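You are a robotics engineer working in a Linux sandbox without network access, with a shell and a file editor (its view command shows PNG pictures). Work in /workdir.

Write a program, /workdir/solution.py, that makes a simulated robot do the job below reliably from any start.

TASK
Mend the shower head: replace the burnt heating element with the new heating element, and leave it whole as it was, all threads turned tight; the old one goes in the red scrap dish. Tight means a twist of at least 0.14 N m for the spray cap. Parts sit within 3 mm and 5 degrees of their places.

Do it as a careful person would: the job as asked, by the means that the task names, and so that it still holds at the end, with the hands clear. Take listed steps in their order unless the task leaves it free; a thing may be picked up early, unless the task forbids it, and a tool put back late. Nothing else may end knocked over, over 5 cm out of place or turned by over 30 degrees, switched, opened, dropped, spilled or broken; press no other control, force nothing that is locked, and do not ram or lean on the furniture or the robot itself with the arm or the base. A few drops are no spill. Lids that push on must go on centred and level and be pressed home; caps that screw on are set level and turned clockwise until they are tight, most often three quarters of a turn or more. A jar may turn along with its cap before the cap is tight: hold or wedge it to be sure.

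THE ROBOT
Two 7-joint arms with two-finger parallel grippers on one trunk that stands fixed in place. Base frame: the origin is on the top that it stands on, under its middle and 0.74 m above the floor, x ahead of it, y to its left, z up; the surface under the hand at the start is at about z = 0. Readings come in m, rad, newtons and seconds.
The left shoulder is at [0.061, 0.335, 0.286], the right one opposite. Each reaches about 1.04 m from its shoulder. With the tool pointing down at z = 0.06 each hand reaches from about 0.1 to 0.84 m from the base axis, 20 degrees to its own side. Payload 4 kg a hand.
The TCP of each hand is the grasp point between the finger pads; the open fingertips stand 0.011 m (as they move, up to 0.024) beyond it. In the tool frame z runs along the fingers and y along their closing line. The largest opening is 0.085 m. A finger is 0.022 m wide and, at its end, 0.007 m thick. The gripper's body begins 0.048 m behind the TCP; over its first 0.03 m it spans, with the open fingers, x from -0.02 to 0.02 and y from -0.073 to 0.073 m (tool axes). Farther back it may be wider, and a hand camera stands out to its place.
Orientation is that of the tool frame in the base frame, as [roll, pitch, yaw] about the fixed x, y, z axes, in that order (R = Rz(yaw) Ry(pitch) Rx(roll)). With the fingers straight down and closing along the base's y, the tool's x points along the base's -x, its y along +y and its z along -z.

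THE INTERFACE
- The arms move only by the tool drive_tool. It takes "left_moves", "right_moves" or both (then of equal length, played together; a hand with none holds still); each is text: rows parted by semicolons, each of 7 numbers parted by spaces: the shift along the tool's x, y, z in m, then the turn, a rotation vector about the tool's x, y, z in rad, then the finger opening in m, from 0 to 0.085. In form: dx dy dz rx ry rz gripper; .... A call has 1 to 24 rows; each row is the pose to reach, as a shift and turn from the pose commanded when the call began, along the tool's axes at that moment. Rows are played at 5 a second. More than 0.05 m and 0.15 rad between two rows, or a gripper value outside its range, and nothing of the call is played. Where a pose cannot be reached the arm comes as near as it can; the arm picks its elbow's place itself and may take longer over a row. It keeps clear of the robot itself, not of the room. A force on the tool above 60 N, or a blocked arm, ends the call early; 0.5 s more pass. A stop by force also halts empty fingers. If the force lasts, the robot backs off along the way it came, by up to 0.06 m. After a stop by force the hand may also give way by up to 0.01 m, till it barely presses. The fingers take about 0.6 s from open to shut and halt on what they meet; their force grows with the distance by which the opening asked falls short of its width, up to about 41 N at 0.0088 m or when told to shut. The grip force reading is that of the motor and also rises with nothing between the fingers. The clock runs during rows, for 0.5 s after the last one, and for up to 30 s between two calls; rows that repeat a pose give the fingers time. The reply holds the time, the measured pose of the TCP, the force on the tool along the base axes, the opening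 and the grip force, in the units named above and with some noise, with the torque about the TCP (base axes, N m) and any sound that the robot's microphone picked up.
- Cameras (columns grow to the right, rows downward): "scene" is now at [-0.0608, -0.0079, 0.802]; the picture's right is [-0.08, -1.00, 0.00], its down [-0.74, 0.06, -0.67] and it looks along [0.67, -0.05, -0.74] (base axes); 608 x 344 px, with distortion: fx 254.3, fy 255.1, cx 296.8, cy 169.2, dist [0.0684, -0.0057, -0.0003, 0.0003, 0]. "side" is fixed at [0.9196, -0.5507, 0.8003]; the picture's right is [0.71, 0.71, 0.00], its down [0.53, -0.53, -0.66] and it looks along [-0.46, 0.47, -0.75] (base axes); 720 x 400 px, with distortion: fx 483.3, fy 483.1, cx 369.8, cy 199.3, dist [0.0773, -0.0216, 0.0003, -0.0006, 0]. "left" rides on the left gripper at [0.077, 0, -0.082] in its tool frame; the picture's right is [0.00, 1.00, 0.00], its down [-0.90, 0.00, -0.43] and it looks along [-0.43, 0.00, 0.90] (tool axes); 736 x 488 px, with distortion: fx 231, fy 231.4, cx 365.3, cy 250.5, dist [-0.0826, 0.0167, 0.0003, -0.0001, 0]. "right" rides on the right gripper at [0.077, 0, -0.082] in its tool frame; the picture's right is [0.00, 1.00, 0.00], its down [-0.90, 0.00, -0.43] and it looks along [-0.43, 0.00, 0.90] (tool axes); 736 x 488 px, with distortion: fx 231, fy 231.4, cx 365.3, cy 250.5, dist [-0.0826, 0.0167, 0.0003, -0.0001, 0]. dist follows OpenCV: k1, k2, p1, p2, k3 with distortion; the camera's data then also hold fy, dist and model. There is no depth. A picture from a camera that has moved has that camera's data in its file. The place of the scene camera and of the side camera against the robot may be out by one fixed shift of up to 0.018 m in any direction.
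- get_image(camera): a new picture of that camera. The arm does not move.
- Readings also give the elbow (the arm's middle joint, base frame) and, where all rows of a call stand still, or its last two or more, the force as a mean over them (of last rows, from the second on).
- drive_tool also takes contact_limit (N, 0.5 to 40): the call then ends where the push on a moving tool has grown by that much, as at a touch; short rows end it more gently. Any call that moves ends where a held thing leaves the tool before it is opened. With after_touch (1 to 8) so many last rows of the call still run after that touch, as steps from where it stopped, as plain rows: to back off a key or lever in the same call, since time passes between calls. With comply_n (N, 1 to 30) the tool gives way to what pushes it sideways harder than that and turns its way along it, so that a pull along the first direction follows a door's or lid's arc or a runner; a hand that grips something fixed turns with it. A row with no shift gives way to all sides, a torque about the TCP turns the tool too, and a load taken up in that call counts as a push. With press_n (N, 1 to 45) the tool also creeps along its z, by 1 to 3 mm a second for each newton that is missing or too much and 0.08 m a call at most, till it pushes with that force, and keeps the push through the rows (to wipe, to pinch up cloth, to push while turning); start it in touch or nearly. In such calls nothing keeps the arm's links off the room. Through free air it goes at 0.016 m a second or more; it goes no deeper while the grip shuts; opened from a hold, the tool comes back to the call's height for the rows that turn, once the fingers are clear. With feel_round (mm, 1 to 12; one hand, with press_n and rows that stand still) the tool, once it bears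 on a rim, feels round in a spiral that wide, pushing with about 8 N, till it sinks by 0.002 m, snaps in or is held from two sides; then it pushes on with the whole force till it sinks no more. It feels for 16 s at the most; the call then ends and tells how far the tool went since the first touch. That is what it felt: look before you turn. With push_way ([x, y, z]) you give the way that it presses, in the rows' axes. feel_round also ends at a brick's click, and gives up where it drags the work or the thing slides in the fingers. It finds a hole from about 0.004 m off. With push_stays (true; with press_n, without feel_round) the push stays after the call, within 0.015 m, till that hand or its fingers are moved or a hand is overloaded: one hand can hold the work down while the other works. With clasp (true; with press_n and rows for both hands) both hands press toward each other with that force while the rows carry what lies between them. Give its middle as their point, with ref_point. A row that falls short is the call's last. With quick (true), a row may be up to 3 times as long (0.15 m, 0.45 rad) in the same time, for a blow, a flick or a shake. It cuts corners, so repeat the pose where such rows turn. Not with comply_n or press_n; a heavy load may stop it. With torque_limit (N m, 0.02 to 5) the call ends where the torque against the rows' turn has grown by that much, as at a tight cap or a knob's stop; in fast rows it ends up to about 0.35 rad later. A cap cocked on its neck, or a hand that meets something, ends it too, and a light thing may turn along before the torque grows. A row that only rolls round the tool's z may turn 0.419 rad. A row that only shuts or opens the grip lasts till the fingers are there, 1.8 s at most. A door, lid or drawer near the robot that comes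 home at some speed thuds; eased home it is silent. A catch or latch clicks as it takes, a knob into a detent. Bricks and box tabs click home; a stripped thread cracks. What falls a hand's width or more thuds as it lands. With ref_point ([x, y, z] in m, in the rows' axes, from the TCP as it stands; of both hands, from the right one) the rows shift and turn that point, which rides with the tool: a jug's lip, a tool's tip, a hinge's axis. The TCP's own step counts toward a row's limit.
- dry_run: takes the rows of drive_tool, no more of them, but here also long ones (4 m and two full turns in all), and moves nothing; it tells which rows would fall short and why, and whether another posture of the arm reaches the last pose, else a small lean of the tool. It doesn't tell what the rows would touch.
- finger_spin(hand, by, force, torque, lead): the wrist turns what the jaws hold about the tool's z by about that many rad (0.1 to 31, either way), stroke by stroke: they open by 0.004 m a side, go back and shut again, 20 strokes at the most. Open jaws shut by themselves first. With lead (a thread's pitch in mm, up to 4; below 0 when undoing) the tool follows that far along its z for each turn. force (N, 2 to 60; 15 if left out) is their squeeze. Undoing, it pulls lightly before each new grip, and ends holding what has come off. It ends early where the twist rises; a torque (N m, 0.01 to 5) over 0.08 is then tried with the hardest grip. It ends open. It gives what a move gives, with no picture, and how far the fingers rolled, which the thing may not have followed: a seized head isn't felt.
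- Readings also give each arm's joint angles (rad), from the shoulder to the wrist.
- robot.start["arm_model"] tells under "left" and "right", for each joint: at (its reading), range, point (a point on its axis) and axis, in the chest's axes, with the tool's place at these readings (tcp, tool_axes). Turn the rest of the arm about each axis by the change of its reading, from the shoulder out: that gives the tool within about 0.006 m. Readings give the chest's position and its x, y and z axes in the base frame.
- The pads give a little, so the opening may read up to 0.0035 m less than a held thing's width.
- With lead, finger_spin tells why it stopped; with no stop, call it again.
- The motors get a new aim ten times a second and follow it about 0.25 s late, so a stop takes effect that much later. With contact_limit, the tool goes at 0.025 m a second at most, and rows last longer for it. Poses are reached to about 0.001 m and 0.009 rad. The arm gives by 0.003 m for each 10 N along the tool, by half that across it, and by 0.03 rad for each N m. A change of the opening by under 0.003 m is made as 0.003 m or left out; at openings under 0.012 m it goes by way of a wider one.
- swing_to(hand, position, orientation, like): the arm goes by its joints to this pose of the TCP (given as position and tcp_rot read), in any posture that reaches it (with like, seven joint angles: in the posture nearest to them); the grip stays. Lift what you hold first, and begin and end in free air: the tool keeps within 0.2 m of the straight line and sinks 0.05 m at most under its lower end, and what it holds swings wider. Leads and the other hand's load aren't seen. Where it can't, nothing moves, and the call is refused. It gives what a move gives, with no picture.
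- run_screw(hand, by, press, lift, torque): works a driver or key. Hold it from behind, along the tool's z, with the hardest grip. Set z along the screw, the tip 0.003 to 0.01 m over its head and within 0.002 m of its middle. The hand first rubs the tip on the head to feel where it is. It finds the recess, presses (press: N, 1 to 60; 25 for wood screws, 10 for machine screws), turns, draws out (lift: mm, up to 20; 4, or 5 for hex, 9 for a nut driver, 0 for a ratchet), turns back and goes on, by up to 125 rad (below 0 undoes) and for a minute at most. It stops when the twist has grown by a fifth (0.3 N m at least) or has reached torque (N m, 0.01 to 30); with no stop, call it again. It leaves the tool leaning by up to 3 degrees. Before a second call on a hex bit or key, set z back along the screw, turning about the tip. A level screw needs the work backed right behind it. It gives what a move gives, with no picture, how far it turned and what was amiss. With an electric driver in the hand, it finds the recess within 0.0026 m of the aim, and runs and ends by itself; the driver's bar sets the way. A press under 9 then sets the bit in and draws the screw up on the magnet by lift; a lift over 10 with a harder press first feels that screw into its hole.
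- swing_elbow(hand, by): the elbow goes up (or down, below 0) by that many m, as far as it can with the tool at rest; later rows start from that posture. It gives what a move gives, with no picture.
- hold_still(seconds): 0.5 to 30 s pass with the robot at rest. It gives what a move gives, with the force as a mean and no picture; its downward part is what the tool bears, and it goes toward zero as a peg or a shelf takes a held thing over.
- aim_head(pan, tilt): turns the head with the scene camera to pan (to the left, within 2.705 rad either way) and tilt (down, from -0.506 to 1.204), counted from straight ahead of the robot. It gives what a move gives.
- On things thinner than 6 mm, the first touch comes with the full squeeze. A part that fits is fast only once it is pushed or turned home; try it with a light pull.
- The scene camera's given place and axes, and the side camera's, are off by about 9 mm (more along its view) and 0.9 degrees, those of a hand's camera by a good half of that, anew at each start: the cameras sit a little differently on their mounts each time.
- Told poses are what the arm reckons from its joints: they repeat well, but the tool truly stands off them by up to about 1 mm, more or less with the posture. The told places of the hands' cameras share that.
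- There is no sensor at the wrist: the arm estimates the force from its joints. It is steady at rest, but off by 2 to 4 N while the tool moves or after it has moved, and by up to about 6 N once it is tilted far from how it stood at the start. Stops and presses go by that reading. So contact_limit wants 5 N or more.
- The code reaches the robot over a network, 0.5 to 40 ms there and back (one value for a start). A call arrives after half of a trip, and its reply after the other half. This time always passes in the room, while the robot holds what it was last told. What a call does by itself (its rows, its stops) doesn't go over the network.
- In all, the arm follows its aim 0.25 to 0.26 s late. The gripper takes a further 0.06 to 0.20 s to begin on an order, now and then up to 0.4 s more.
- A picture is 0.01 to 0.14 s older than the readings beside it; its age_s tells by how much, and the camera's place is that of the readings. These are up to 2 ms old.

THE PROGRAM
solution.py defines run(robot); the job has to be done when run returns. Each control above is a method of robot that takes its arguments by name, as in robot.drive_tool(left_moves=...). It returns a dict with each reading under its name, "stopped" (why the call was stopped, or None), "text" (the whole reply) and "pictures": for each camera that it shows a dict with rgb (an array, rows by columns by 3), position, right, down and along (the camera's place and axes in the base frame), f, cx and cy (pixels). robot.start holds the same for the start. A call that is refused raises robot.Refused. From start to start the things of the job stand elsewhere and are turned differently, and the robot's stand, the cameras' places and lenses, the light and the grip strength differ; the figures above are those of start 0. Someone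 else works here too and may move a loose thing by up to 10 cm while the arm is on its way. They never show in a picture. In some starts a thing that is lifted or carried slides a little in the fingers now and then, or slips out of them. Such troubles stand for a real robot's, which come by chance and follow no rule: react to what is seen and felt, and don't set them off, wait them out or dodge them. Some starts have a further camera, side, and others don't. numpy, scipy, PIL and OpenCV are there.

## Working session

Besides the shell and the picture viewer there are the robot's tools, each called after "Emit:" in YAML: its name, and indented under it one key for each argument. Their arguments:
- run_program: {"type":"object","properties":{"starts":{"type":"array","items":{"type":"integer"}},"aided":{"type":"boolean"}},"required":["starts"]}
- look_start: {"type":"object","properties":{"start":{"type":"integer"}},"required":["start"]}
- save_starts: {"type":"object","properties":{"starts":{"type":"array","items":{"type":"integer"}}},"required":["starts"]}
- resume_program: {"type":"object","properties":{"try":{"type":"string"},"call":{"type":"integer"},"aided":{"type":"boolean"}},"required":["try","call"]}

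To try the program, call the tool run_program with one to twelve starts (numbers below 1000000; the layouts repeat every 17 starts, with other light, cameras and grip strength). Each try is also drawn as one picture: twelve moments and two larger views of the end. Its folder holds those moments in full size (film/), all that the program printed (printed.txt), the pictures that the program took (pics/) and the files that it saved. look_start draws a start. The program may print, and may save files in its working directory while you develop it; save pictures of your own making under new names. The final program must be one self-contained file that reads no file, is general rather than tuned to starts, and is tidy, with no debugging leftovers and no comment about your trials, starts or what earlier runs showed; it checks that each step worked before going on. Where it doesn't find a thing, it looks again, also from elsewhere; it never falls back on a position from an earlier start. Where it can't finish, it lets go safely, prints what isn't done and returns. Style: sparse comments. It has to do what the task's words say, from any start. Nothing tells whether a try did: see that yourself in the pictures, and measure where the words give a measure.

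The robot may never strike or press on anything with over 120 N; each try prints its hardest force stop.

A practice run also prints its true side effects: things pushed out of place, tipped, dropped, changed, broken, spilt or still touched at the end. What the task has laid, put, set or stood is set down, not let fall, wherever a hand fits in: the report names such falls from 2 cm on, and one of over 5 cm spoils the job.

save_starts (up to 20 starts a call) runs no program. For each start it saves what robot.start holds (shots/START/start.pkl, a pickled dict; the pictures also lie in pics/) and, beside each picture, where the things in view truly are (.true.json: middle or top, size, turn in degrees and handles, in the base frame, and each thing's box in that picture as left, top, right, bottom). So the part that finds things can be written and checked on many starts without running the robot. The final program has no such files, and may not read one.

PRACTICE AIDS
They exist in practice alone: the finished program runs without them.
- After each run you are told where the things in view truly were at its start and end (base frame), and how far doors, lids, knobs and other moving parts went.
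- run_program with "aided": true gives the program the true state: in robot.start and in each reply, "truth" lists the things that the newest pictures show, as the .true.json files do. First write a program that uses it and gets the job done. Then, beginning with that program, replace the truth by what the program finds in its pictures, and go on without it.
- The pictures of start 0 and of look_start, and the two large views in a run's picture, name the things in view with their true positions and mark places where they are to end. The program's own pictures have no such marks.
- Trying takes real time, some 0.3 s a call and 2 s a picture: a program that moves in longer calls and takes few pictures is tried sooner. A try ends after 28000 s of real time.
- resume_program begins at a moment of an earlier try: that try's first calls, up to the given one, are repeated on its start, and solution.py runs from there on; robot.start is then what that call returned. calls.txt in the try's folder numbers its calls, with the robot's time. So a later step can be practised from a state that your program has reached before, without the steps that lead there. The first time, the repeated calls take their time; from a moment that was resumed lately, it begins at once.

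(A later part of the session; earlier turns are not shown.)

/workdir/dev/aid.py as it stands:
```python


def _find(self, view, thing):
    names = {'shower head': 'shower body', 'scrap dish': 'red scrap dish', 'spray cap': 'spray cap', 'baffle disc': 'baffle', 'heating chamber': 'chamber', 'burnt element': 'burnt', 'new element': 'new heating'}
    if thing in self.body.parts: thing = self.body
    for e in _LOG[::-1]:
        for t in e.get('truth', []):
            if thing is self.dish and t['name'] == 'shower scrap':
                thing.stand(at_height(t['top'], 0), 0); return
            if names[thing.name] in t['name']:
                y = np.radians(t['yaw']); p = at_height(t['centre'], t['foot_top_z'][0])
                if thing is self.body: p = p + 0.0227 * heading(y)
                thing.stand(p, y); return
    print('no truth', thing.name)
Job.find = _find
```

Emit:
resume_program:
  try: "064_start214"
  call: 160
  aided: true

```text
start 214: the program ran to its end; ended at 275 s after 3 calls; force stops 0; side effects: shower body is still touched; shower cup is still touched; picture: runs/065_start214/film.png
truly, at the start (base frame, m): shower body middle [0.318, -0.266, 0.033], turned -31.0 degrees; new heating element middle [0.558, -0.183, 0.026], turned -34.0 degrees; spray cap middle [0.338, -0.278, 0.084], turned -31.0 degrees; shower scrap top [0.124, -0.164, 0.004], turned 18.0 degrees; shower leaflet middle [0.356, 0.159, 0.133], turned 16.0 degrees; small green tray middle [0.558, -0.183, 0.006], turned -34.0 degrees
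truly, at the end (base frame, m): shower body middle [0.307, -0.288, 0.058], turned -29.0 degrees; baffle disc middle [0.63, -0.015, 0.008], turned -29.0 degrees; new heating element middle [0.558, -0.183, 0.026], turned -34.0 degrees; heating chamber middle [0.335, -0.283, 0.085], turned -28.0 degrees; spray cap middle [0.269, -0.075, 0.028], turned -166.0 degrees; shower scrap top [0.124, -0.164, 0.004], turned 18.0 degrees; small green tray middle [0.558, -0.183, 0.006], turned -34.0 degrees; red scrap dish middle [0.124, -0.164, 0.013], turned 18.0 degrees; shower leaflet middle [0.356, 0.159, 0.133], turned 16.0 degrees
truly, parts that move: kitchen light switch slides from 0 (shut) to 4 (open) mm: -0 at the start, -0 to -0 on the way, -0 at the end
time_s: 275.1
left_position: [0.3549, -0.2477, 0.0568]
left_tcp_rot: [3.127, 1.049, 1.04]
left_force: [2.4, 2.3, 2.2]
left_wrist_torque: [-0.23, 0.04, -0.01]
left_grip_width: 0.0852
left_grasp_force: 1.8
left_joint angles: [0.644, 1.11, -0.058, 1.454, -1.351, 1.014, -0.672]
left_elbow: [0.3639, 0.1082, 0.4741]
right_position: [0.3384, -0.2778, 0.1128]
right_tcp_rot: [3.138, -0.004, -2.1]
right_force: [-1.4, -3.3, -6.7]
right_wrist_torque: [0.24, 0.09, -0.18]
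right_grip_width: 0.0439
right_grasp_force: 42.4
right_joint angles: [0.223, 0.286, 0.051, 2.3, -0.024, 0.562, -2.253]
right_elbow: [0.177, -0.3091, 0.689]
right joints allow a turn about the tool's z of: [2.443, -6.283]
chest position: [-0.0001, 0.0001, 0.286]
chest axes: [[1.0, 0.0, 0.0], [0.0, 1.0, 0.0], [0.0, 0.0, 1.0]]
head pan, tilt: [-0.002, 1.0]
[('shower body', None), ('baffle disc', None), ('new heating element', None), ('heating chamber', None), ('spray cap', None), ('shower scrap', None), ('small green tray', None), ('red scrap dish', None), ('shower leaflet', None)]
```

```bash
cd /workdir; cat > solution.py <<'E'
def run(robot):
    s = robot.start
    for k in ('left_position', 'left_force', 'left_grip_width', 'right_position', 'right_force', 'right_grip_width', 'stopped'):
        print(k, s.get(k), end='; ')
    print([l for l in s['text'].splitlines() if l.startswith('heard')])
    for c in ('right', 'left', 'side'):
        r = robot.get_image(camera=c)
E
```

```text
055/056: turn_over handover, lower() bump check, doubt() added; testing via resume 054_start195 call 130
057: 195 recovered fully (src_057). next: regression on slip starts, then final.sh + unaided batch on 202+
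058: dev 7/7 on src_057 (slips are random per run)
062: outline fix ok (src_062). building final, unaided on 202+
```

Emit:
resume_program:
  try: "064_start214"
  call: 148

```text
start 214: the program ran to its end; ended at 264 s after 3 calls; force stops 0; side effects: shower body is still touched; shower cup is still touched; picture: runs/066_start214/film.png
truly, at the start (base frame, m): shower body middle [0.318, -0.266, 0.033], turned -31.0 degrees; new heating element middle [0.558, -0.183, 0.026], turned -34.0 degrees; spray cap middle [0.338, -0.278, 0.084], turned -31.0 degrees; shower scrap top [0.124, -0.164, 0.004], turned 18.0 degrees; shower leaflet middle [0.356, 0.159, 0.133], turned 16.0 degrees; small green tray middle [0.558, -0.183, 0.006], turned -34.0 degrees
truly, at the end (base frame, m): shower body middle [0.318, -0.267, 0.033], turned -29.0 degrees; baffle disc middle [0.63, -0.015, 0.008], turned -29.0 degrees; new heating element middle [0.558, -0.183, 0.026], turned -34.0 degrees; heating chamber middle [0.338, -0.278, 0.065], turned -29.0 degrees; spray cap middle [0.269, -0.075, 0.028], turned -166.0 degrees; shower scrap top [0.124, -0.164, 0.004], turned 18.0 degrees; small green tray middle [0.558, -0.183, 0.006], turned -34.0 degrees; red scrap dish middle [0.124, -0.164, 0.013], turned 18.0 degrees; shower leaflet middle [0.356, 0.159, 0.133], turned 16.0 degrees
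truly, parts that move: kitchen light switch slides from 0 (shut) to 4 (open) mm: -0 at the start, -0 to -0 on the way, -0 at the end
left_position [0.3546, -0.2516, 0.0786]; left_force [-0.8, 2.6, 31.8]; left_grip_width 0.0857; right_position [0.3387, -0.2767, 0.0907]; right_force [-0.6, 2.1, 2.0]; right_grip_width 0.0439; stopped None; []
```

Emit:
resume_program:
  try: "064_start214"
  call: 161

```text
start 214: the program ran to its end; ended at 278 s after 3 calls; force stops 0; side effects: shower body is still touched; shower cup is still touched; picture: runs/067_start214/film.png
truly, at the start (base frame, m): shower body middle [0.318, -0.266, 0.033], turned -31.0 degrees; new heating element middle [0.558, -0.183, 0.026], turned -34.0 degrees; spray cap middle [0.338, -0.278, 0.084], turned -31.0 degrees; shower scrap top [0.124, -0.164, 0.004], turned 18.0 degrees; shower leaflet middle [0.356, 0.159, 0.133], turned 16.0 degrees; small green tray middle [0.558, -0.183, 0.006], turned -34.0 degrees
truly, at the end (base frame, m): shower body middle [0.308, -0.286, 0.053], turned -28.0 degrees; baffle disc middle [0.63, -0.015, 0.008], turned -29.0 degrees; new heating element middle [0.558, -0.183, 0.026], turned -34.0 degrees; heating chamber middle [0.338, -0.281, 0.079], turned -28.0 degrees; spray cap middle [0.269, -0.075, 0.028], turned -166.0 degrees; shower scrap top [0.124, -0.164, 0.004], turned 18.0 degrees; small green tray middle [0.558, -0.183, 0.006], turned -34.0 degrees; red scrap dish middle [0.124, -0.164, 0.013], turned 18.0 degrees; shower leaflet middle [0.356, 0.159, 0.133], turned 16.0 degrees
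left_position [0.3559, -0.2472, 0.0533]; left_force [4.2, -0.6, -3.2]; left_grip_width 0.0852; right_position [0.3411, -0.2758, 0.1028]; right_force [-5.6, 0.6, 32.6]; right_grip_width 0.0439; stopped None; []
```

Emit:
resume_program:
  try: "064_start214"
  call: 169

```text
start 214: the program ran to its end; ended at 289 s after 3 calls; force stops 0; side effects: none; picture: runs/068_start214/film.png
truly, at the start (base frame, m): shower body middle [0.318, -0.266, 0.033], turned -31.0 degrees; new heating element middle [0.558, -0.183, 0.026], turned -34.0 degrees; spray cap middle [0.338, -0.278, 0.084], turned -31.0 degrees; shower scrap top [0.124, -0.164, 0.004], turned 18.0 degrees; shower leaflet middle [0.356, 0.159, 0.133], turned 16.0 degrees; small green tray middle [0.558, -0.183, 0.006], turned -34.0 degrees
truly, at the end (base frame, m): shower body middle [0.299, -0.32, 0.033], turned -17.0 degrees; baffle disc middle [0.63, -0.015, 0.008], turned -29.0 degrees; new heating element middle [0.558, -0.183, 0.026], turned -34.0 degrees; heating chamber middle [0.32, -0.327, 0.065], turned -17.0 degrees; spray cap middle [0.269, -0.075, 0.028], turned -166.0 degrees; shower scrap top [0.124, -0.164, 0.004], turned 18.0 degrees; small green tray middle [0.558, -0.183, 0.006], turned -34.0 degrees; red scrap dish middle [0.124, -0.164, 0.013], turned 18.0 degrees; shower leaflet middle [0.356, 0.159, 0.133], turned 16.0 degrees
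left_position [0.3531, -0.2488, 0.0558]; left_force [0.4, -1.7, 1.1]; left_grip_width 0.0847; right_position [0.3379, -0.2758, 0.1717]; right_force [-0.1, -0.9, -2.7]; right_grip_width 0.0617; stopped None; []
```

```bash
cd /workdir/runs; ls 06[5-8]_start214/pics/*.png | tr '\n' ' '; python - <<'E'
import cv2, glob, numpy as np
rows=[]
for r in ('066','065','067','068'):
    row=[]
    for c in ('left','side'):
        fs=sorted(glob.glob(f'{r}_start214/pics/*_{c}.png'))
        im=cv2.imread(fs[-1]) if fs else np.zeros((400,720,3),np.uint8)
        row.append(cv2.resize(im,(int(im.shape[1]*330/im.shape[0]),330),interpolation=cv2.INTER_AREA))
    rows.append(np.hstack(row))
cv2.imwrite('/workdir/v/a.png',np.vstack(rows))
E
cat /workdir/dev/src/f_things.py | sed -n '/^class Body/,$p'
```

```text
065_start214/pics/191_right.png 065_start214/pics/192_left.png 065_start214/pics/193_scene.png 066_start214/pics/178_right.png 066_start214/pics/179_left.png 066_start214/pics/180_side.png 067_start214/pics/193_right.png 067_start214/pics/194_left.png 067_start214/pics/195_side.png 068_start214/pics/203_right.png 068_start214/pics/204_left.png 068_start214/pics/205_side.png class Body(Part):
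    """The shower head with the parts that are in it. It is carried by the knob of its cap."""

    PITCH, THREAD, LEAST, DOUBT = 0.003, 3 * PI, 0.38, 0

    def __init__(self, parts):
        self.barrel = Solid(np.r_[cylinder(0.05, 0), cylinder(0.059, 0.015, 0.056)])
        self.rims = [Solid(cylinder(radius, z), 'light', contrast, flat=True) for radius, z, contrast in
                     ((0.055, 0.065, 0.1), (0.05, 0.065, -0.1), (0.0265, 0.0415, 0.06), (0.0237, 0.0415, -0.06))]
        pipe = cylinder(0.0127, -0.124, -0.06)[:, ::-1] + 0.019 * UP
        strand = box([0], (-0.002, 0.002), [0])
        wires = [Solid(np.r_[strand + [0.066, y, 0.01], strand + [0.079, 1.7 * y, 0.005]], 'red', contrast, flat=True)
                 for y, contrast in ((-0.0065, 0.25), (0, 0.25), (0.0065, -0.2))]
        self.leads = [Solid(pipe, 'warmth', -0.1), *wires]
        super().__init__('shower head', 'white', [self.barrel, *self.rims, *self.leads], width=0.044, hold=0.1185)
        self.parts, self.cap = parts, parts[-1]
        self.shut, self.proud = self.cap.seat, 0.0  # the height seen for the shut cap, and how much higher it is now
        for part in parts:
            part.fast = True

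    def sight(self, view, near):
        if self.cap in self.parts:
            pose, share = self.cap.sight(view, at_height(near, self.cap.seat))
            self.proud = pose.position[2] - self.shut if share else self.proud
        else:
            pose, share = super().sight(view, near)
        place = at_height(pose.position, 0)
        pose, seen = match_any_yaw(view, self.leads + self.bulk(), place, self.yaw + around(12), SPIN)
        return Pose(pose.position, pose.rotation if seen > 0.24 else self.rotation), share

    def refine(self, view, pose, freedoms):
        pose, share = self.cap.refine(view, pose.raised(0, out=-self.cap.seat), freedoms)
        return pose.raised(0, out=self.cap.seat), share

    def locate(self, views, near):
        pose, share = self.cap.locate_holes(views, near)
        foot = pose.raised(0, out=self.cap.seat).position
        return Pose(foot, pose.rotation @ turn((self.yaw - self.cap.yaw) * UP)), share

    def likelihood(self, view, near, within):
        if self.cap in self.parts:
            return view.spots(self.colour, 0.055, near + self.height * UP, within)
        return view.circles('light', [(0.055, 1), (0.05, -1)], near + self.height * UP, within)

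    def match(self, view, place):
        return match_outline([view], self.rims + self.bulk(), Pose(place, turn(self.yaw * UP)), SHIFTS[:2])

    def bulk(self):
        inner = [solid.moved(part.seat * UP, shown=False) for part in self.parts for solid in part.solids]
        return [self.barrel, *inner]

    def stand(self, position, yaw):
        super().stand(position, yaw)
        for part in self.parts:
            if part is self.cap:
                part.stand(at_height(position, part.seat + max(self.proud, 0)), part.yaw)
            else:
                part.stand(at_height(position, part.seat), yaw)

    def pillars(self):
        pipe_and_wires = [(self.position + self.rotation @ [x, 0, 0.035], 0.018) for x in (-0.11, -0.08, 0.07)]
        return super().pillars() + pipe_and_wires + [pillar for part in self.parts for pillar in part.pillars()]

    def outline(self):
        rings = np.concatenate([top + (radius - 0.008) * heading(around(8)) for top, radius in self.pillars()])
        return np.r_[rings - 0.009 * UP, rings * [1, 1, 0] + (self.position[2] + 0.009) * UP]

    def rim_poses(self):
        """Poses in which both open fingertips bear on the rim, near enough to its middle not to tip it."""
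        poses = []
        for side, (lean, roll) in product(around(24), [(0.9, 0), (1.05, 0), (1.15, PI), (1.3, PI)]):
            rotation = downward(side + roll, lean, side)
            edge = np.array([0.011 * np.cos(roll), 0, fingertip(0.085)])
            contact = at_height(self.position, self.height) + 0.026 * heading(side)
            poses.append(Pose(contact - rotation @ edge, rotation, 0.5 * lean))
        return poses
```

View /workdir/v/a.png

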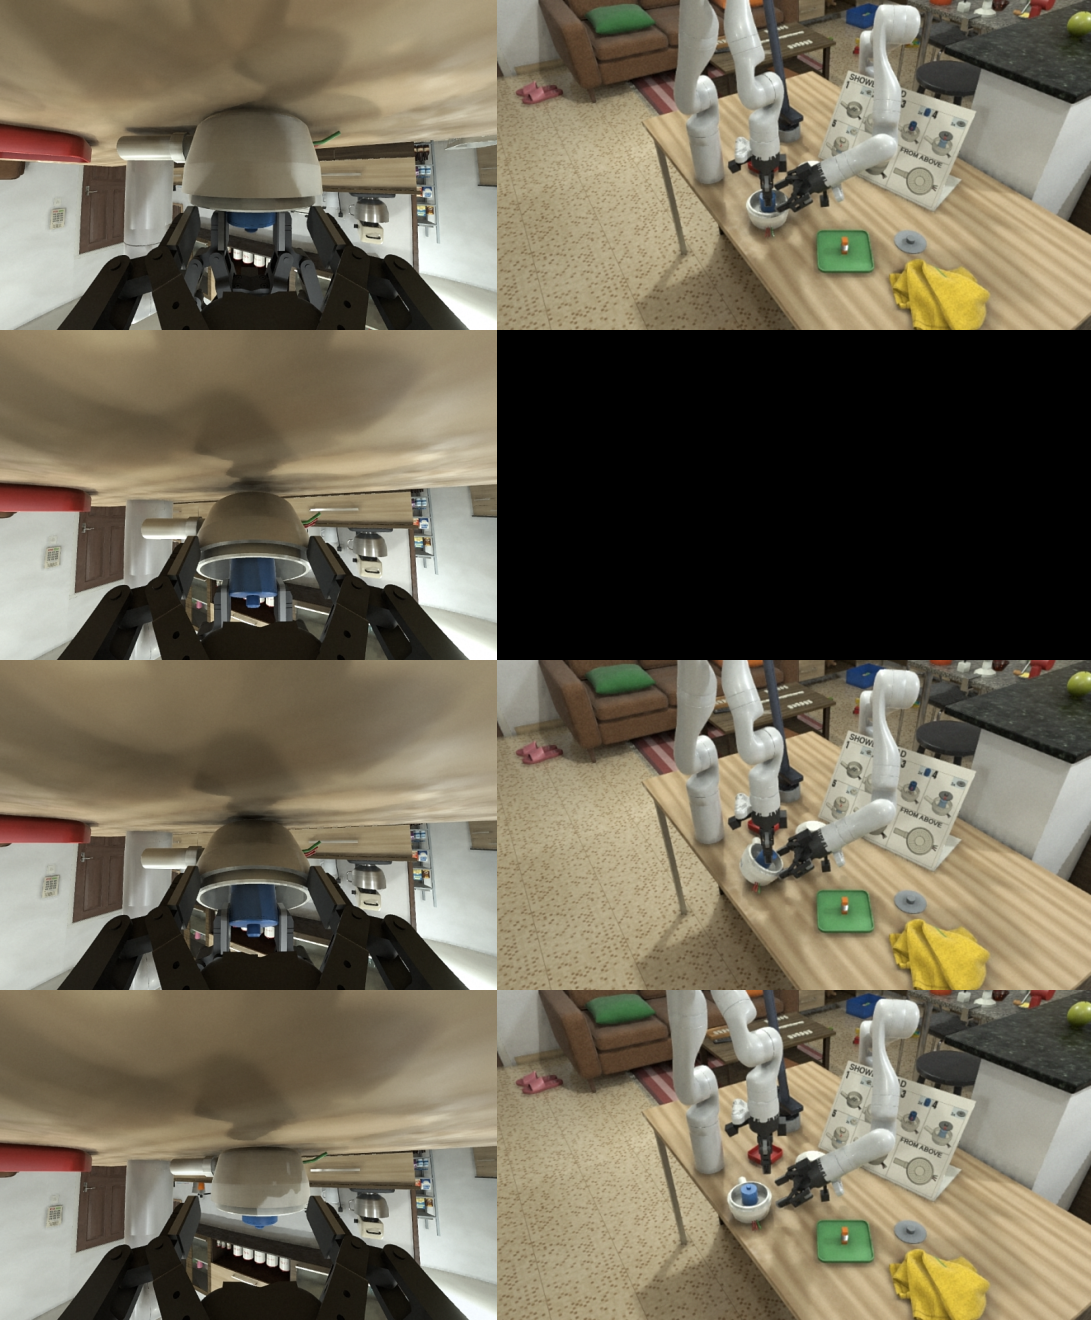

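```bash
cd /workdir; cat > solution.py <<'E'
def run(robot):
    for k in range(10):
        s = robot.drive_tool(right_moves='0 0 -0.001 0 0 0 0; 0 0 -0.002 0 0 0 0')
        print(k, *[s.get(k) for k in ('left_position', 'left_force', 'right_position', 'right_force', 'right_wrist_torque')], [l for l in s['text'].splitlines() if l.startswith('heard')])
E
cat dev/mk.sh; ls dev; ls runs/058_start*/ | head -20; ls -d runs/058* runs/054*
```

```text
#!/bin/bash
# mk.sh [aid] [extra python line]
cd /workdir/dev
if [ "$1" = aid ]; then cat src/*.py dbg.py aid.py > ../solution.py; else cat src/*.py dbg.py > ../solution.py; fi
echo "$2" >> ../solution.py
python -c "import py_compile;py_compile.compile('../solution.py',doraise=True)"
aid.py
audit.py
base.py
cal.py
dbg.py
draw.py
e1.py
e10.py
e2.py
e3.py
e4.py
e5.py
e6.py
e7.py
e8.py
e9.py
ed.py
ends.py
events.py
final.sh
forces.py
g1.txt
g2.txt
geo.py
h7.py
ih.py
lg.py
mk.sh
model.py
off.py
s1.py
seen.py
shares.py
smoke.py
solution_053.py
solution_064.py
src
src_028
src_033
src_034
src_038
src_048
src_050
src_051
src_053
src_057
src_062
swings.npy
t1.py
t10.py
t11.py
t12.py
t13.py
t14.py
t15.py
t16.py
t17.py
t18.py
t19.py
t2.py
t20.py
t21.py
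t22.py
t23.py
t24.py
t25.py
t26.py
t27.py
t28.py
t29.py
t3.py
t30.py
t31.py
t32.py
t33.py
t34.py
t35.py
t36.py
t37.py
t38.py
t39.py
t4.py
t40.py
t41.py
t42.py
t43.py
t44.py
t45.py
t46.py
t47.py
t48.py
t49.py
t5.py
t50.py
t51.py
t6.py
t7.py
t8.py
t9.py
unused.py
util.py
vt.py
wrap.py
x.py
runs/058_start140/:
calls.txt
cp0.pkl
cp1.pkl
cp10.pkl
cp11.pkl
cp12.pkl
cp13.pkl
cp14.pkl
cp2.pkl
cp3.pkl
cp4.pkl
cp5.pkl
cp6.pkl
cp7.pkl
cp8.pkl
cp9.pkl
film.png
notes.pkl
printed.txt
runs/054_start190
runs/054_start191
runs/054_start192
runs/054_start193
runs/054_start194
runs/054_start195
runs/054_start196
runs/054_start197
runs/054_start198
runs/054_start199
runs/054_start200
runs/054_start201
runs/058_start140
runs/058_start164
runs/058_start165
runs/058_start185
runs/058_start189
runs/058_start191
runs/058_start194
```

Emit:
resume_program:
  try: "064_start214"
  call: 148

```text
start 214: the program ran to its end; ended at 273 s after 10 calls; force stops 0; side effects: shower body is still touched; shower cup is still touched; picture: runs/069_start214/film.png
truly, at the start (base frame, m): shower body middle [0.318, -0.266, 0.033], turned -31.0 degrees; new heating element middle [0.558, -0.183, 0.026], turned -34.0 degrees; spray cap middle [0.338, -0.278, 0.084], turned -31.0 degrees; shower scrap top [0.124, -0.164, 0.004], turned 18.0 degrees; shower leaflet middle [0.356, 0.159, 0.133], turned 16.0 degrees; small green tray middle [0.558, -0.183, 0.006], turned -34.0 degrees
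truly, at the end (base frame, m): shower body middle [0.313, -0.28, 0.046], turned -29.0 degrees; baffle disc middle [0.63, -0.015, 0.008], turned -29.0 degrees; new heating element middle [0.558, -0.183, 0.026], turned -34.0 degrees; heating chamber middle [0.337, -0.281, 0.077], turned -29.0 degrees; spray cap middle [0.269, -0.075, 0.028], turned -166.0 degrees; shower scrap top [0.124, -0.164, 0.004], turned 18.0 degrees; small green tray middle [0.558, -0.183, 0.006], turned -34.0 degrees; red scrap dish middle [0.124, -0.164, 0.013], turned 18.0 degrees; shower leaflet middle [0.356, 0.159, 0.133], turned 16.0 degrees
0 [0.3546, -0.2516, 0.0786] [-1.1, 2.5, 31.7] [0.3387, -0.2767, 0.0907] [0.6, -0.4, -4.1] [0.1, -0.14, -0.04] []
1 [0.3546, -0.2517, 0.0786] [-0.6, 2.8, 31.7] [0.3386, -0.2767, 0.0907] [1.2, -0.6, -11.0] [0.13, -0.18, -0.09] []
2 [0.3546, -0.2517, 0.0786] [-0.9, 2.4, 31.7] [0.3386, -0.2767, 0.0907] [1.6, -0.5, -17.1] [0.13, -0.16, -0.03] []
3 [0.3541, -0.2524, 0.0787] [-1.5, 1.4, 31.2] [0.3381, -0.2773, 0.0913] [1.2, -0.6, -23.2] [-0.15, -0.25, -0.13] []
4 [0.3541, -0.2532, 0.0794] [-1.0, 1.3, 32.1] [0.3382, -0.2779, 0.0933] [2.1, 0.0, -24.4] [-0.15, -0.13, -0.02] []
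5 [0.3541, -0.2536, 0.0799] [-1.5, 1.2, 32.5] [0.3387, -0.2778, 0.0955] [2.0, -0.3, -23.9] [-0.11, -0.24, -0.09] []
6 [0.3541, -0.254, 0.0801] [-1.9, 1.0, 33.2] [0.3392, -0.2778, 0.0972] [1.8, 0.5, -23.9] [-0.23, -0.27, -0.15] []
7 [0.354, -0.2544, 0.0805] [-2.4, 2.2, 33.6] [0.339, -0.2778, 0.0985] [3.1, -0.2, -26.0] [-0.15, -0.3, -0.23] []
8 [0.354, -0.2549, 0.0808] [-2.7, 0.8, 34.8] [0.3393, -0.2773, 0.1011] [3.9, 0.6, -26.0] [-0.12, -0.27, -0.27] []
9 [0.3542, -0.2552, 0.0799] [-1.1, -3.2, 32.0] [0.3392, -0.2767, 0.1033] [1.4, 2.9, -19.9] [-0.28, -0.48, -0.31] []
```

```bash
cd /workdir/dev; cat dbg.py; cat forces.py | head -40; sed -n '/^class Chamber/,/^class /p' src/f_things.py; sed -n '/^class Part/,/^class /p' src/f_things.py; sed -n 284,297p src/h_job.py
```

```text
# ---- development harness ----
import pickle as _pk, time as _tm, traceback as _tb, gzip as _gz
np.set_printoptions(precision=4, suppress=True, linewidth=200)
_LOG = []
_NOTES = []
_call = Rig.call
_T = [_tm.process_time()]
_BASE = [0]
def _who():
    return [f.name for f in _tb.extract_stack()[:-2] if 'solution' in f.filename and f.name not in ('run', 'attempt', 'drive', '<module>', '<lambda>') and f.name[0] != '_']
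def _note(*a):
    _NOTES.append((len(_LOG), *a))
def _logged(self, control, **a):
    cpu = _tm.process_time() - _T[0]
    try:
        r = _call(self, control, **a)
    except Refusal as e:
        print('REFUSED', control, str(e)[:100]); raise
    _T[0] = _tm.process_time()
    who = _who()
    e = dict(self.reading); e.update(control=control, args=a, who=who, cpu=cpu, pictures=r.get('pictures'), mounts=[x.mount.copy() for x in self.arms])
    e.pop('arm_model', None)
    _LOG.append(e)
    for l in r['text'].split('\n'):
        if l and control != 'get_image' and not l.startswith(('left_', 'right_', 'chest', 'head pan', 'time_s')) and not any(w in l for w in _QUIET):
            print('   >', len(_LOG), '/'.join(who[-3:]), l[:140])
    return r
_QUIET = ['joints allow', 'changed by as much', 'heard: pop', 'heard: snap', 'tool went since', 'sank and bears', 'stops so far']
Rig.call = _logged
class _P(_pk.Pickler):
    def persistent_id(s, o):
        if isinstance(o, type) and globals().get(o.__name__) is o and o.__module__ == Job.__module__: return o.__name__
        if o is s.job.rig.robot: return 'robot'
        if o is s.job.space.grid or o is s.job.space.field: return 'big'
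        if isinstance(o, dict) and ('rgb' in o): return 'big'
class _U(_pk.Unpickler):
    def persistent_load(s, n): return s.robot if n == 'robot' else None if n == 'big' else globals()[n]
def _load(robot, t, k):
    u = _U(_gz.open('/workdir/runs/%s/cp%d.pkl' % (t, k))); u.robot = robot; job = u.load()
    job.space.grid = Space().grid; job.space.refresh()
    return job
_attempt = Job.attempt
_STEPS = []
_SAVE = True
_DONE = [0]
def _checkpoint(self, step):
    if _SAVE:
        with _gz.open('cp%d.pkl' % _DONE[0], 'wb', 1) as f:
            p = _P(f); p.job = self; p.dump(self)
    _STEPS.append((_DONE[0], len(_LOG) + _BASE[0]))
    if _DONE[0] == _STOP: raise SystemExit
    _DONE[0] += 1
    return _attempt(self, step)
Job.attempt = _checkpoint
def _tinit(self, *a):
    Exception.__init__(self, *a)
    if type(self) is Trouble: print('  T@%d' % len(_LOG), '/'.join(_who()[-5:]))
Trouble.__init__ = _tinit
def _spy(cls, name, what):
    f = getattr(cls, name)
    def _g(self, *a, **k):
        r = f(self, *a, **k); _note(name, getattr(self, 'name', ''), *what(self, r)); return r
    setattr(cls, name, _g)
for _c in (Thing, Cap, Body): _spy(_c, 'sight', lambda s, r: (r[0].position, azimuth(r[0].rotation[:, 0]), r[1], getattr(s, 'proud', 0)))
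_spy(Part, 'refine', lambda s, r: (r[1],))
_spy(Part, 'track', lambda s, r: (s.grasp.position, s.grasp.rotation[0, 2], ''))
_RESUME = _STOP = _STAGE = None
_run = run
def run(robot):
    try:
        if _RESUME:
            job = _load(robot, *_RESUME); job.rig.reading.update(robot.start); _DONE[0] = _RESUME[1]
            _BASE[0] = dict(eval(open('/workdir/runs/%s/steps.txt' % _RESUME[0]).read()))[_RESUME[1]]
            if _STAGE: _STAGE(job)
            for name, step in job.steps()[_RESUME[1]:]:
                if job.attempt(step): print('GAVE UP', name); job.let_go(); break
        else: _run(robot)
    except SystemExit: pass
    except Exception as e:
        print('FAIL', repr(e), '/'.join('%s:%d' % (f.name, f.lineno) for f in _tb.extract_tb(e.__traceback__)[4:]))
    finally:
        _pk.dump((dict(robot.start), _LOG), open('log.pkl', 'wb')); _pk.dump(_NOTES, open('notes.pkl', 'wb'))
        open('steps.txt', 'w').write(str(_STEPS))
        print('cpu %.0f' % sum(e['cpu'] for e in _LOG))

for _c in (Part, Cap): _spy(_c, 'locate', lambda s, r: (r[0].position, r[0].rotation, r[1], print('  locate', len(_LOG), s.name, r[0].position, r[0].rotation[:, 2], round(float(r[1]), 2))))

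def _lost(name):
    def _f(job):
        part, arm = getattr(job, name), job.main
        if part in job.body.parts: job.body.parts.remove(part); job.space.things.append(part)
        part.askew = True; part.stand(at_height(arm.position, 0), part.yaw); arm.last = part; arm.opening = 0
        _attempt(job, job.recover)
    return _f

def _lay(*names, tilt=PI / 2):
    def _f(job):
        for name in names:
            part, arm = getattr(job, name), job.main
            job.take(arm, part, [0.8, -0.8])
            job.set_down(arm, [(place + part.radius * UP, part.yaw + a, cost, lean) for (place, cost), a, lean in
                               product(job.free_places(part, (0.3, 0.6), 0.04), around(6), (tilt, -tilt))])
            print('laid', len(_LOG), part.position, part.rotation[:, 2])
            part.askew = True; part.stand(at_height(part.position + [0.04, 0.03, 0], 0), part.yaw)
            _attempt(job, job.recover)
            print('recovered', len(_LOG), part.position, part.askew)
    return _f
Thing.askew=Part.bumped=False;Arm.last=None;Arm.narrowest=0;Cap.inside=Cap().inside

def _old(job):

    arm, part = job.main, job.disc
    for place in (job.dish.position + job.dish.rotation @ [-0.06, 0, 0.025], job.body.position + job.body.rotation @ [0, 0.03, 0.065]):
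        job.take(arm, part)
        job.set_down(arm, [(place, a, 0) for a in around(12)]) if False else None
        pose = arm.choose([part.tool_pose(place, a) for a in around(12)], touch=job.contacts(part))
        arm.go(pose.raised(0.04)); job.lower(arm, pose)
        part.askew = True
        _attempt(job, job.recover); print('recovered', len(_LOG), part.position, part.askew)
def _body(job):
    job.body.askew = True; job.main.last = job.body; job.body.stand(job.body.position + [0.03, 0.02, 0], job.body.yaw + 0.5)
    _attempt(job, job.recover); print('recovered', len(_LOG), job.body.position, job.body.yaw, job.body.askew)

def _steep(job):
    arm, cap, body = job.main, job.cap, job.body
    job.take(arm, cap, [0.98])
    poses = []
    for a, lean in product(around(16), (0.98, -0.98)):
        axis = cap.tool_pose(np.zeros(3), a, 0, lean).rotation @ cap.grasp.rotation[:, 2]
        if abs(wrap(azimuth(axis) - body.yaw, PI)) > 0.9:
            p = cap.tool_pose(body.position + 0.052 * heading(azimuth(axis)) + 0.05 * UP, a, 0, lean)
            p.cost = 5 * (1 + p.rotation[2, 2]); poses.append(p)
    pose = arm.choose(poses, [(0,), (0.06,)], touch=job.contacts(cap))
    arm.go(pose.raised(0.06)); job.lower(arm, pose)
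    print('leant', len(_LOG), cap.position, cap.askew)
    _attempt(job, job.recover)
    print('recovered', len(_LOG), cap.position, cap.askew)
import sys,os
from lg import *
for d in sorted(glob.glob('/workdir/runs/*/log.pkl')):
    n=d.split('/')[3]; r=int(n[:3])
    if r<int(sys.argv[1]): continue
    S,L=pickle.load(open(d,'rb'));o=[]
    for k,e in enumerate(L):
        side='left' if 'left_moves' in e['args'] else 'right'
        if 'heard: pop' in e['text']: o.append('pop>%.0f'%-L[k-1][side+'_force'][2]+' g%.0f'%L[k-1][side+'_grasp_force'])
        if 'heard: snap' in e['text']: o.append('snap<%s'%e['args'].get('press_n'))
    print(n,*o)
class Chamber(Part):
    def __init__(self):
        cup, peg = np.r_[cylinder(0.0222, 0, 0.045), cylinder(0.02, 0.048)], cylinder(0.005, 0.048, 0.057)
        solids = [Solid(cup, 'warmth', -0.4), Solid(peg, 'warmth', -0.4)]
        super().__init__('heating chamber', 'blue', solids, width=0.044, hold=0.054, seat=0.036, snaps=True)


class Element(Part):
class Part(Thing):
    """`width` is gripped with the TCP `hold` above the foot; in the body the foot is at `seat`."""

    DOUBT = 1.2  # how much better another grasp has to match before it is believed
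    GUESSES = [(0.0, 0.0)]  # turns about its axis, and where along it the patch of its colour may lie

    def __init__(self, name, colour, solids, width, hold, seat=0.0, snaps=False):
        super().__init__(name, colour, solids)
        self.width, self.hold, self.seat, self.snaps = width, hold, seat, snaps
        self.opening = width + 0.018
        self.grasp, self.fast, self.bumped = None, False, False

    standoff = property(lambda self: (0.015, 0, 0.05) if self.askew else (0.04, 0.03))

    def grasps(self, leans=(0.0,)):
        poses, floor = [], min(solid.points[:, 2].min() for solid in self.placed())
        for (yaw, cost), lean in product(self.sides(), leans):
            rotation = self.rotation @ downward(yaw, lean, yaw + PI)
            height = self.hold - 0.016 + 0.008 * abs(np.sin(lean)) * (not self.snaps)
            position = self.position + height * self.rotation[:, 2] - 0.016 * rotation[:, 2]
            droop = abs(rotation[2]) @ [0.011, self.opening / 2, fingertip(self.width)]
            position[2] = max(position[2], floor + 0.002 + droop)
            poses.append(Pose(position, rotation, cost + 2 * abs(lean) + 2 * bool(lean) + 6 * abs(rotation[2, 1])))
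        return poses

    def sides(self):
        """Directions from which to grip it, with their costs."""
        return [(yaw - self.yaw, 0) for yaw in around(24)]

    def span(self, rotation):
        return self.width

    def seat_yaws(self):
        return around(24)

    def tool_pose(self, position, yaw, cost=0.0, lean=0.0):
        """Where the tool has to be to bring the held part to a pose."""
        tool = turn(yaw * UP) @ turn(lean * self.grasp.rotation[1]) @ self.grasp.rotation.T
        return Pose(position - tool @ self.grasp.position, tool, cost)

    def carried(self, tool):
        self.position = tool.position + tool.rotation @ self.grasp.position
        self.rotation = tool.rotation @ self.grasp.rotation

    def track(self, view, tool):
        """Updates the grasp for any slide or turn between the pads."""
        x, y, z = tool.rotation.T
        self.carried(tool)
        swing = np.r_[np.cross(y, self.position - tool.position - 0.016 * z), y]
        freedoms = np.array([[*0.005 * x, 0, 0, 0], [*0.005 * z, 0, 0, 0], 0.2 * swing])
        before = Pose(self.position, self.rotation)
        (pose, share), (_, steady) = self.refine(view, before, freedoms), self.refine(view, before, freedoms / 8)
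        if share > max(self.DOUBT * steady, 0.3):
            self.grasp = Pose((pose.position - tool.position) @ tool.rotation, tool.rotation.T @ pose.rotation)
            self.carried(tool)

    def check_grasp(self):
        if self.grasp.rotation[2, 2] < -0.9 and self.grasp.position[2] + self.hold * self.grasp.rotation[2, 2] > 0.007:
            raise Trouble(f'the {self.name} slid in the fingers')

    def refine(self, view, pose, freedoms):
        return match_outline([view], self.solids, pose, freedoms, bias=0.03)

    def find(self, view, near=None):
        return self.shows(view) if self.askew else super().find(view, near)

    def locate(self, views, near):
        """Its likeliest pose in any attitude, from pictures taken from several sides."""
        layers = [[self.likelihood(view, at_height(near, z), 0.08) for view in views]
                  for z in np.arange(-0.025, 0.1, 0.005)]
        sums = [(maps[0][0], sum(score for _, score in maps)) for maps in layers]
        grid, score = max(sums, key=lambda layer: layer[1].max())
        middle, half = grid.reshape(-1, 3)[score.argmax()], self.height / 2
        solids = [solid.moved(-half * UP) for solid in self.solids]
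        poses = [Pose(middle, Rotation.from_euler('ZYZ', (toward, tilt, roll)).as_matrix()).raised(0, out=offset)
                 for tilt in np.arange(4) * PI / 6 for toward in around(1 + int(11 * np.sin(tilt)))
                 for roll, offset in self.GUESSES]
        for rounds, keep in (((0.6, 0.4), 12), ((0.5, 0.35, 0.25, 0.18, 0.12, 0.08, 0.05), 1)):
            matches = [match_outline(views, solids, pose, np.r_[SHIFTS, TILTS, SPIN], rounds, 0.001) for pose in poses]
            poses, shares = zip(*sorted(matches, key=lambda match: -match[1])[:keep])
        return poses[0].raised(0, out=half), shares[0]

    def shows(self, view):
        return self.refine(view, Pose(self.position, self.rotation), SHIFTS[:2] / 5)[1] > (0.14 if self.snaps else 0.35)

    def outline(self):
        """Centres of 1 cm spheres round its top and foot."""
        return self.position + cylinder(self.radius - 0.008, 0.009, self.height - 0.009)[::6] @ self.rotation.T


class Cap(Part):
    def bring_near(self):
        """Moves the shower head to where the arm is strong enough to pull and both hands have room."""
        arm, body, here = self.main, self.body, self.body.position
        if self.home is None:
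            self.home_yaw = body.yaw
        sites = [(place, cost + 1) for place, cost in self.free_places(body, (0.32, 0.5), 0.06)][:10]
        sites.append((here, 40 * max(arm.reach(here) - 0.5, 0)))
        options, parts = [], body.parts
        body.parts = [self.chamber]
        for place, cost in sites:
            body.stand(place, body.yaw)
            options += [(cost + strain, place, hold) for strain, _, hold in self.pull_plans(self.chamber)[:1]]
        body.parts = parts
        body.stand(here, body.yaw)
```

```bash
cd /workdir/dev; df -h /workdir | tail -1; ls /workdir/runs/*/log.pkl | wc -l; cat > pulls.py <<'E'
import sys,glob,pickle,numpy as np
from scipy.spatial.transform import Rotation as Ro
for d in sorted(glob.glob('/workdir/runs/*/log.pkl')):
    n=d.split('/')[3]; r=int(n[:3])
    if r<int(sys.argv[1]): continue
    S,L=pickle.load(open(d,'rb')); o=[]; k=0
    while k<len(L):
        e=L[k]
        if e['who'][-2:]==['pull','move'] and L[k-1]['who'][-1]=='grip':
            m='left' if 'left_moves' in e['args'] else 'right'; h={'left':'right','right':'left'}[m]
            j=k
            while j+1<len(L) and 'heard: pop' not in L[j]['text'] and L[j+1]['who'][-2:]==['pull','move']: j+=1
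            a,b=L[k-1],L[j-1]
            y=[Ro.from_euler('xyz',a[s+'_tcp_rot']).as_matrix()[:,1] for s in (m,h)]
            phi=np.degrees(np.arccos(min(1,abs(y[0]@y[1]))))
            o.append('phi%3.0f n%d F%3.0f rise%4.1f hF%3.0f hd%4.1f%s |'%(phi,j-k+1,-b[m+'_force'][2],1e3*(b[m+'_position'][2]-a[m+'_position'][2]),b[h+'_force'][2],1e3*np.linalg.norm(np.subtract(b[h+'_position'],a[h+'_position'])),'' if 'heard: pop' in L[j]['text'] else ' NOPOP'))
            k=j
        k+=1
    if o: print(n,*o)
E
python pulls.py 0
```

```text
/dev/vda        252G  3.3G   78G   4% /
34
```

```bash
cd /workdir/dev; ls -la /workdir/runs/*/log.pkl | awk '{print $5,$9}' | sed 's#/workdir/runs/##;s#/log.pkl##' | tr '\n' ';'; ls /workdir/runs/054_start190 | tr '\n' ' '; ls /workdir/runs | tr '\n' ' '
```

```text
6643358 021_start0;7725390 021_start10;6643397 021_start11;8806018 021_start15;6643317 022_start34;8805982 022_start35;8807288 022_start36;8807591 022_start37;6643079 022_start38;8807714 022_start39;8806035 022_start41;6643540 022_start43;7725394 022_start44;6644831 022_start47;8807563 022_start48;8806127 022_start49;33904818 027_start16;33894822 028_start16;40435871 028_start3;37209774 028_start5;27206712 031_start16;23936643 031_start3;24042364 039_start129;25113462 041_start117;25131546 043_start123;23036169 044_start123;12012888 045_start123;5417613 047_start123;8728834 051_start164;16358241 055_start195;10964957 059_start191;5417023 060_start191;10980967 061_start191;21838255 062_start195;calls.txt cp0.pkl cp1.pkl cp10.pkl cp11.pkl cp12.pkl cp13.pkl cp14.pkl cp2.pkl cp3.pkl cp4.pkl cp5.pkl cp6.pkl cp7.pkl cp8.pkl cp9.pkl film.png notes.pkl printed.txt solution.py steps.txt 002_start16 004_start16 005_start16 006_start16 007_start16 008_start16 009_start16 010_start16 011_start16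 012_start16 013_start16 014_start16 015_start16 016_start16 017_start16 018_start16 019_start16 020_start16 021_start0 021_start10 021_start11 021_start15 022_start34 022_start35 022_start36 022_start37 022_start38 022_start39 022_start41 022_start43 022_start44 022_start47 022_start48 022_start49 023_start16 023_start49 024_start49 025_start16 025_start34 025_start36 025_start49 026_start16 026_start34 026_start36 026_start49 027_start16 027_start34 027_start36 027_start44 028_start1 028_start16 028_start3 028_start4 028_start5 028_start6 028_start7 028_start8 030_start49 030_start5 031_start16 031_start3 032_start16 032_start3 033_start102 033_start103 033_start104 033_start106 033_start107 033_start108 033_start109 033_start110 034_start106 034_start110 034_start111 034_start112 034_start113 034_start114 034_start115 034_start116 034_start117 034_start118 035_start111 035_start115 035_start119 035_start120 035_start121 035_start122 036_start111 036_start119 036_start121 036_start122 037_start111 038_start111 038_start123 038_start124 038_start125 038_start126 038_start127 038_start128 038_start129 038_start130 038_start131 039_start129 040_start117 041_start117 042_start123 043_start123 044_start123 045_start123 046_start123 047_start123 048_start132 048_start133 048_start134 048_start135 048_start136 048_start137 048_start138 048_start139 048_start140 048_start141 048_start142 048_start143 049_start140 049_start144 049_start145 049_start146 049_start147 049_start148 049_start149 049_start150 049_start151 049_start152 049_start153 049_start154 050_start148 050_start155 050_start156 050_start157 050_start158 050_start159 050_start160 050_start161 050_start162 050_start163 050_start164 050_start165 051_start164 052_start166 052_start167 052_start168 052_start169 052_start170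 052_start171 052_start172 052_start173 052_start174 052_start175 052_start176 052_start177 053_start178 053_start179 053_start180 053_start181 053_start182 053_start183 053_start184 053_start185 053_start186 053_start187 053_start188 053_start189 054_start190 054_start191 054_start192 054_start193 054_start194 054_start195 054_start196 054_start197 054_start198 054_start199 054_start200 054_start201 055_start195 056_start195 057_start195 058_start140 058_start164 058_start165 058_start185 058_start189 058_start191 058_start194 059_start191 060_start191 061_start191 062_start195 063_start202 063_start203 064_start204 064_start205 064_start206 064_start207 064_start208 064_start209 064_start210 064_start211 064_start212 064_start213 064_start214 064_start215 065_start214 066_start214 067_start214 068_start214 069_start214 
```

```bash
cd /workdir/dev; cp solution_064.py ../solution.py; cat off.py; head -30 t51.py; cat ed.py; grep -l "pull_plans" t*.py; du -sh /workdir
```

```text
from util import *
exec(compile(src()+open('dbg.py').read(),'solution','exec'))
def replay(t,n=9999):
    J=Job(_Replay(None,f'/workdir/runs/{t}/log.pkl',n))
    try: J.run()
    except Exception as e: print('end',repr(e))
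    return J
def mapimg(J):
    sp=J.space;edge,bare=sp.table();h=(sp.taken*sp.grid[...,2]).max(2)
    a=np.dstack([h/.48*255,(edge>0)*100+(np.minimum(edge,bare)>0)*80,sp.taken[...,12]*255])
    for p in [t.position for t in sp.things]+[x.chain.shoulder for x in J.rig.arms]: i,j=((p-sp.ORIGIN)/sp.CELL).round().astype(int)[:2];a[i-1:i+2,j-1:j+2]=255
    return a[::-1,::-1][5:105,20:140]
def views(run,s,sel=lambda k,e:True):
    S,L=log(run,s);out=[]
    if 'scene' not in S['pictures'] or 'arm_model' not in S: S=next(x for x in (pickle.load(open(f,'rb'))[0] for f in sorted(glob.glob(f'/workdir/runs/*_start{s}/log.pkl'))) if 'scene' in x['pictures'] and 'arm_model' in x)
    class FR: start=S
    rig=Rig(FR)
    for k,e in enumerate(L,1):
        if e['pictures'] and sel(k,e):
            rig.reading.update(e);rig.call=lambda *a,**b:e
            for a,m in zip(rig.arms,e['mounts']): a.mount=m
            v=rig.look(list(e['pictures'])[0]);v.e=e;v.k=k;out.append(v)
    return out
def rect(v,c,reach,cell):
    g=plane(np.array(c,float),reach,cell)
    return np.dstack([v.sample(v.rgb[...,i],g) for i in range(3)])[::-1,::-1].copy()
class _NoRobot:
    Refused=KeyError
    def __getattr__(s,n): raise StopIteration(n)
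def cp(t,k): return _load(_NoRobot(),t,k)
from util import *
import sys
S,L=log(*map(int,sys.argv[1:3]));last={}
for k,e in enumerate(L,1):
    t=[(x['name'][:6],x['centre'],x.get('tilt')) for x in e['truth'] if x['name'][:3] in('baf','red') or x['name'][:3]=='spr' and 17<k<50]
    t=[x for x in t if last.get(x[0])!=x];last.update({x[0]:x for x in t})
    if t: print(k,e['who'][-4:-1],np.round(e['right_force']),t)
import re
class F:
    def __init__(s,n):
        import glob
        s.f=glob.glob('/workdir/dev/src/%s_*.py'%n)[0]; s.s=open(s.f).read()
    def rep(s,a,b):
        assert a in s.s,a
        s.s=s.s.replace(a,b); return s.w()
    def sub(s,name,new,cls=None):
        o=s.s.index('class '+cls) if cls else 0
        m=re.compile(r'^    def %s\(.*?\n(?=\n    def |\n\n|\Z)'%name,re.S|re.M).search(s.s,o); assert m,name
        s.s=s.s[:m.start()]+new.lstrip('\n')+s.s[m.end()+(not new):]; return s.w()
    def w(s): open(s.f,'w').write(s.s); return s
t11.py
t28.py
1.8G	/workdir
```

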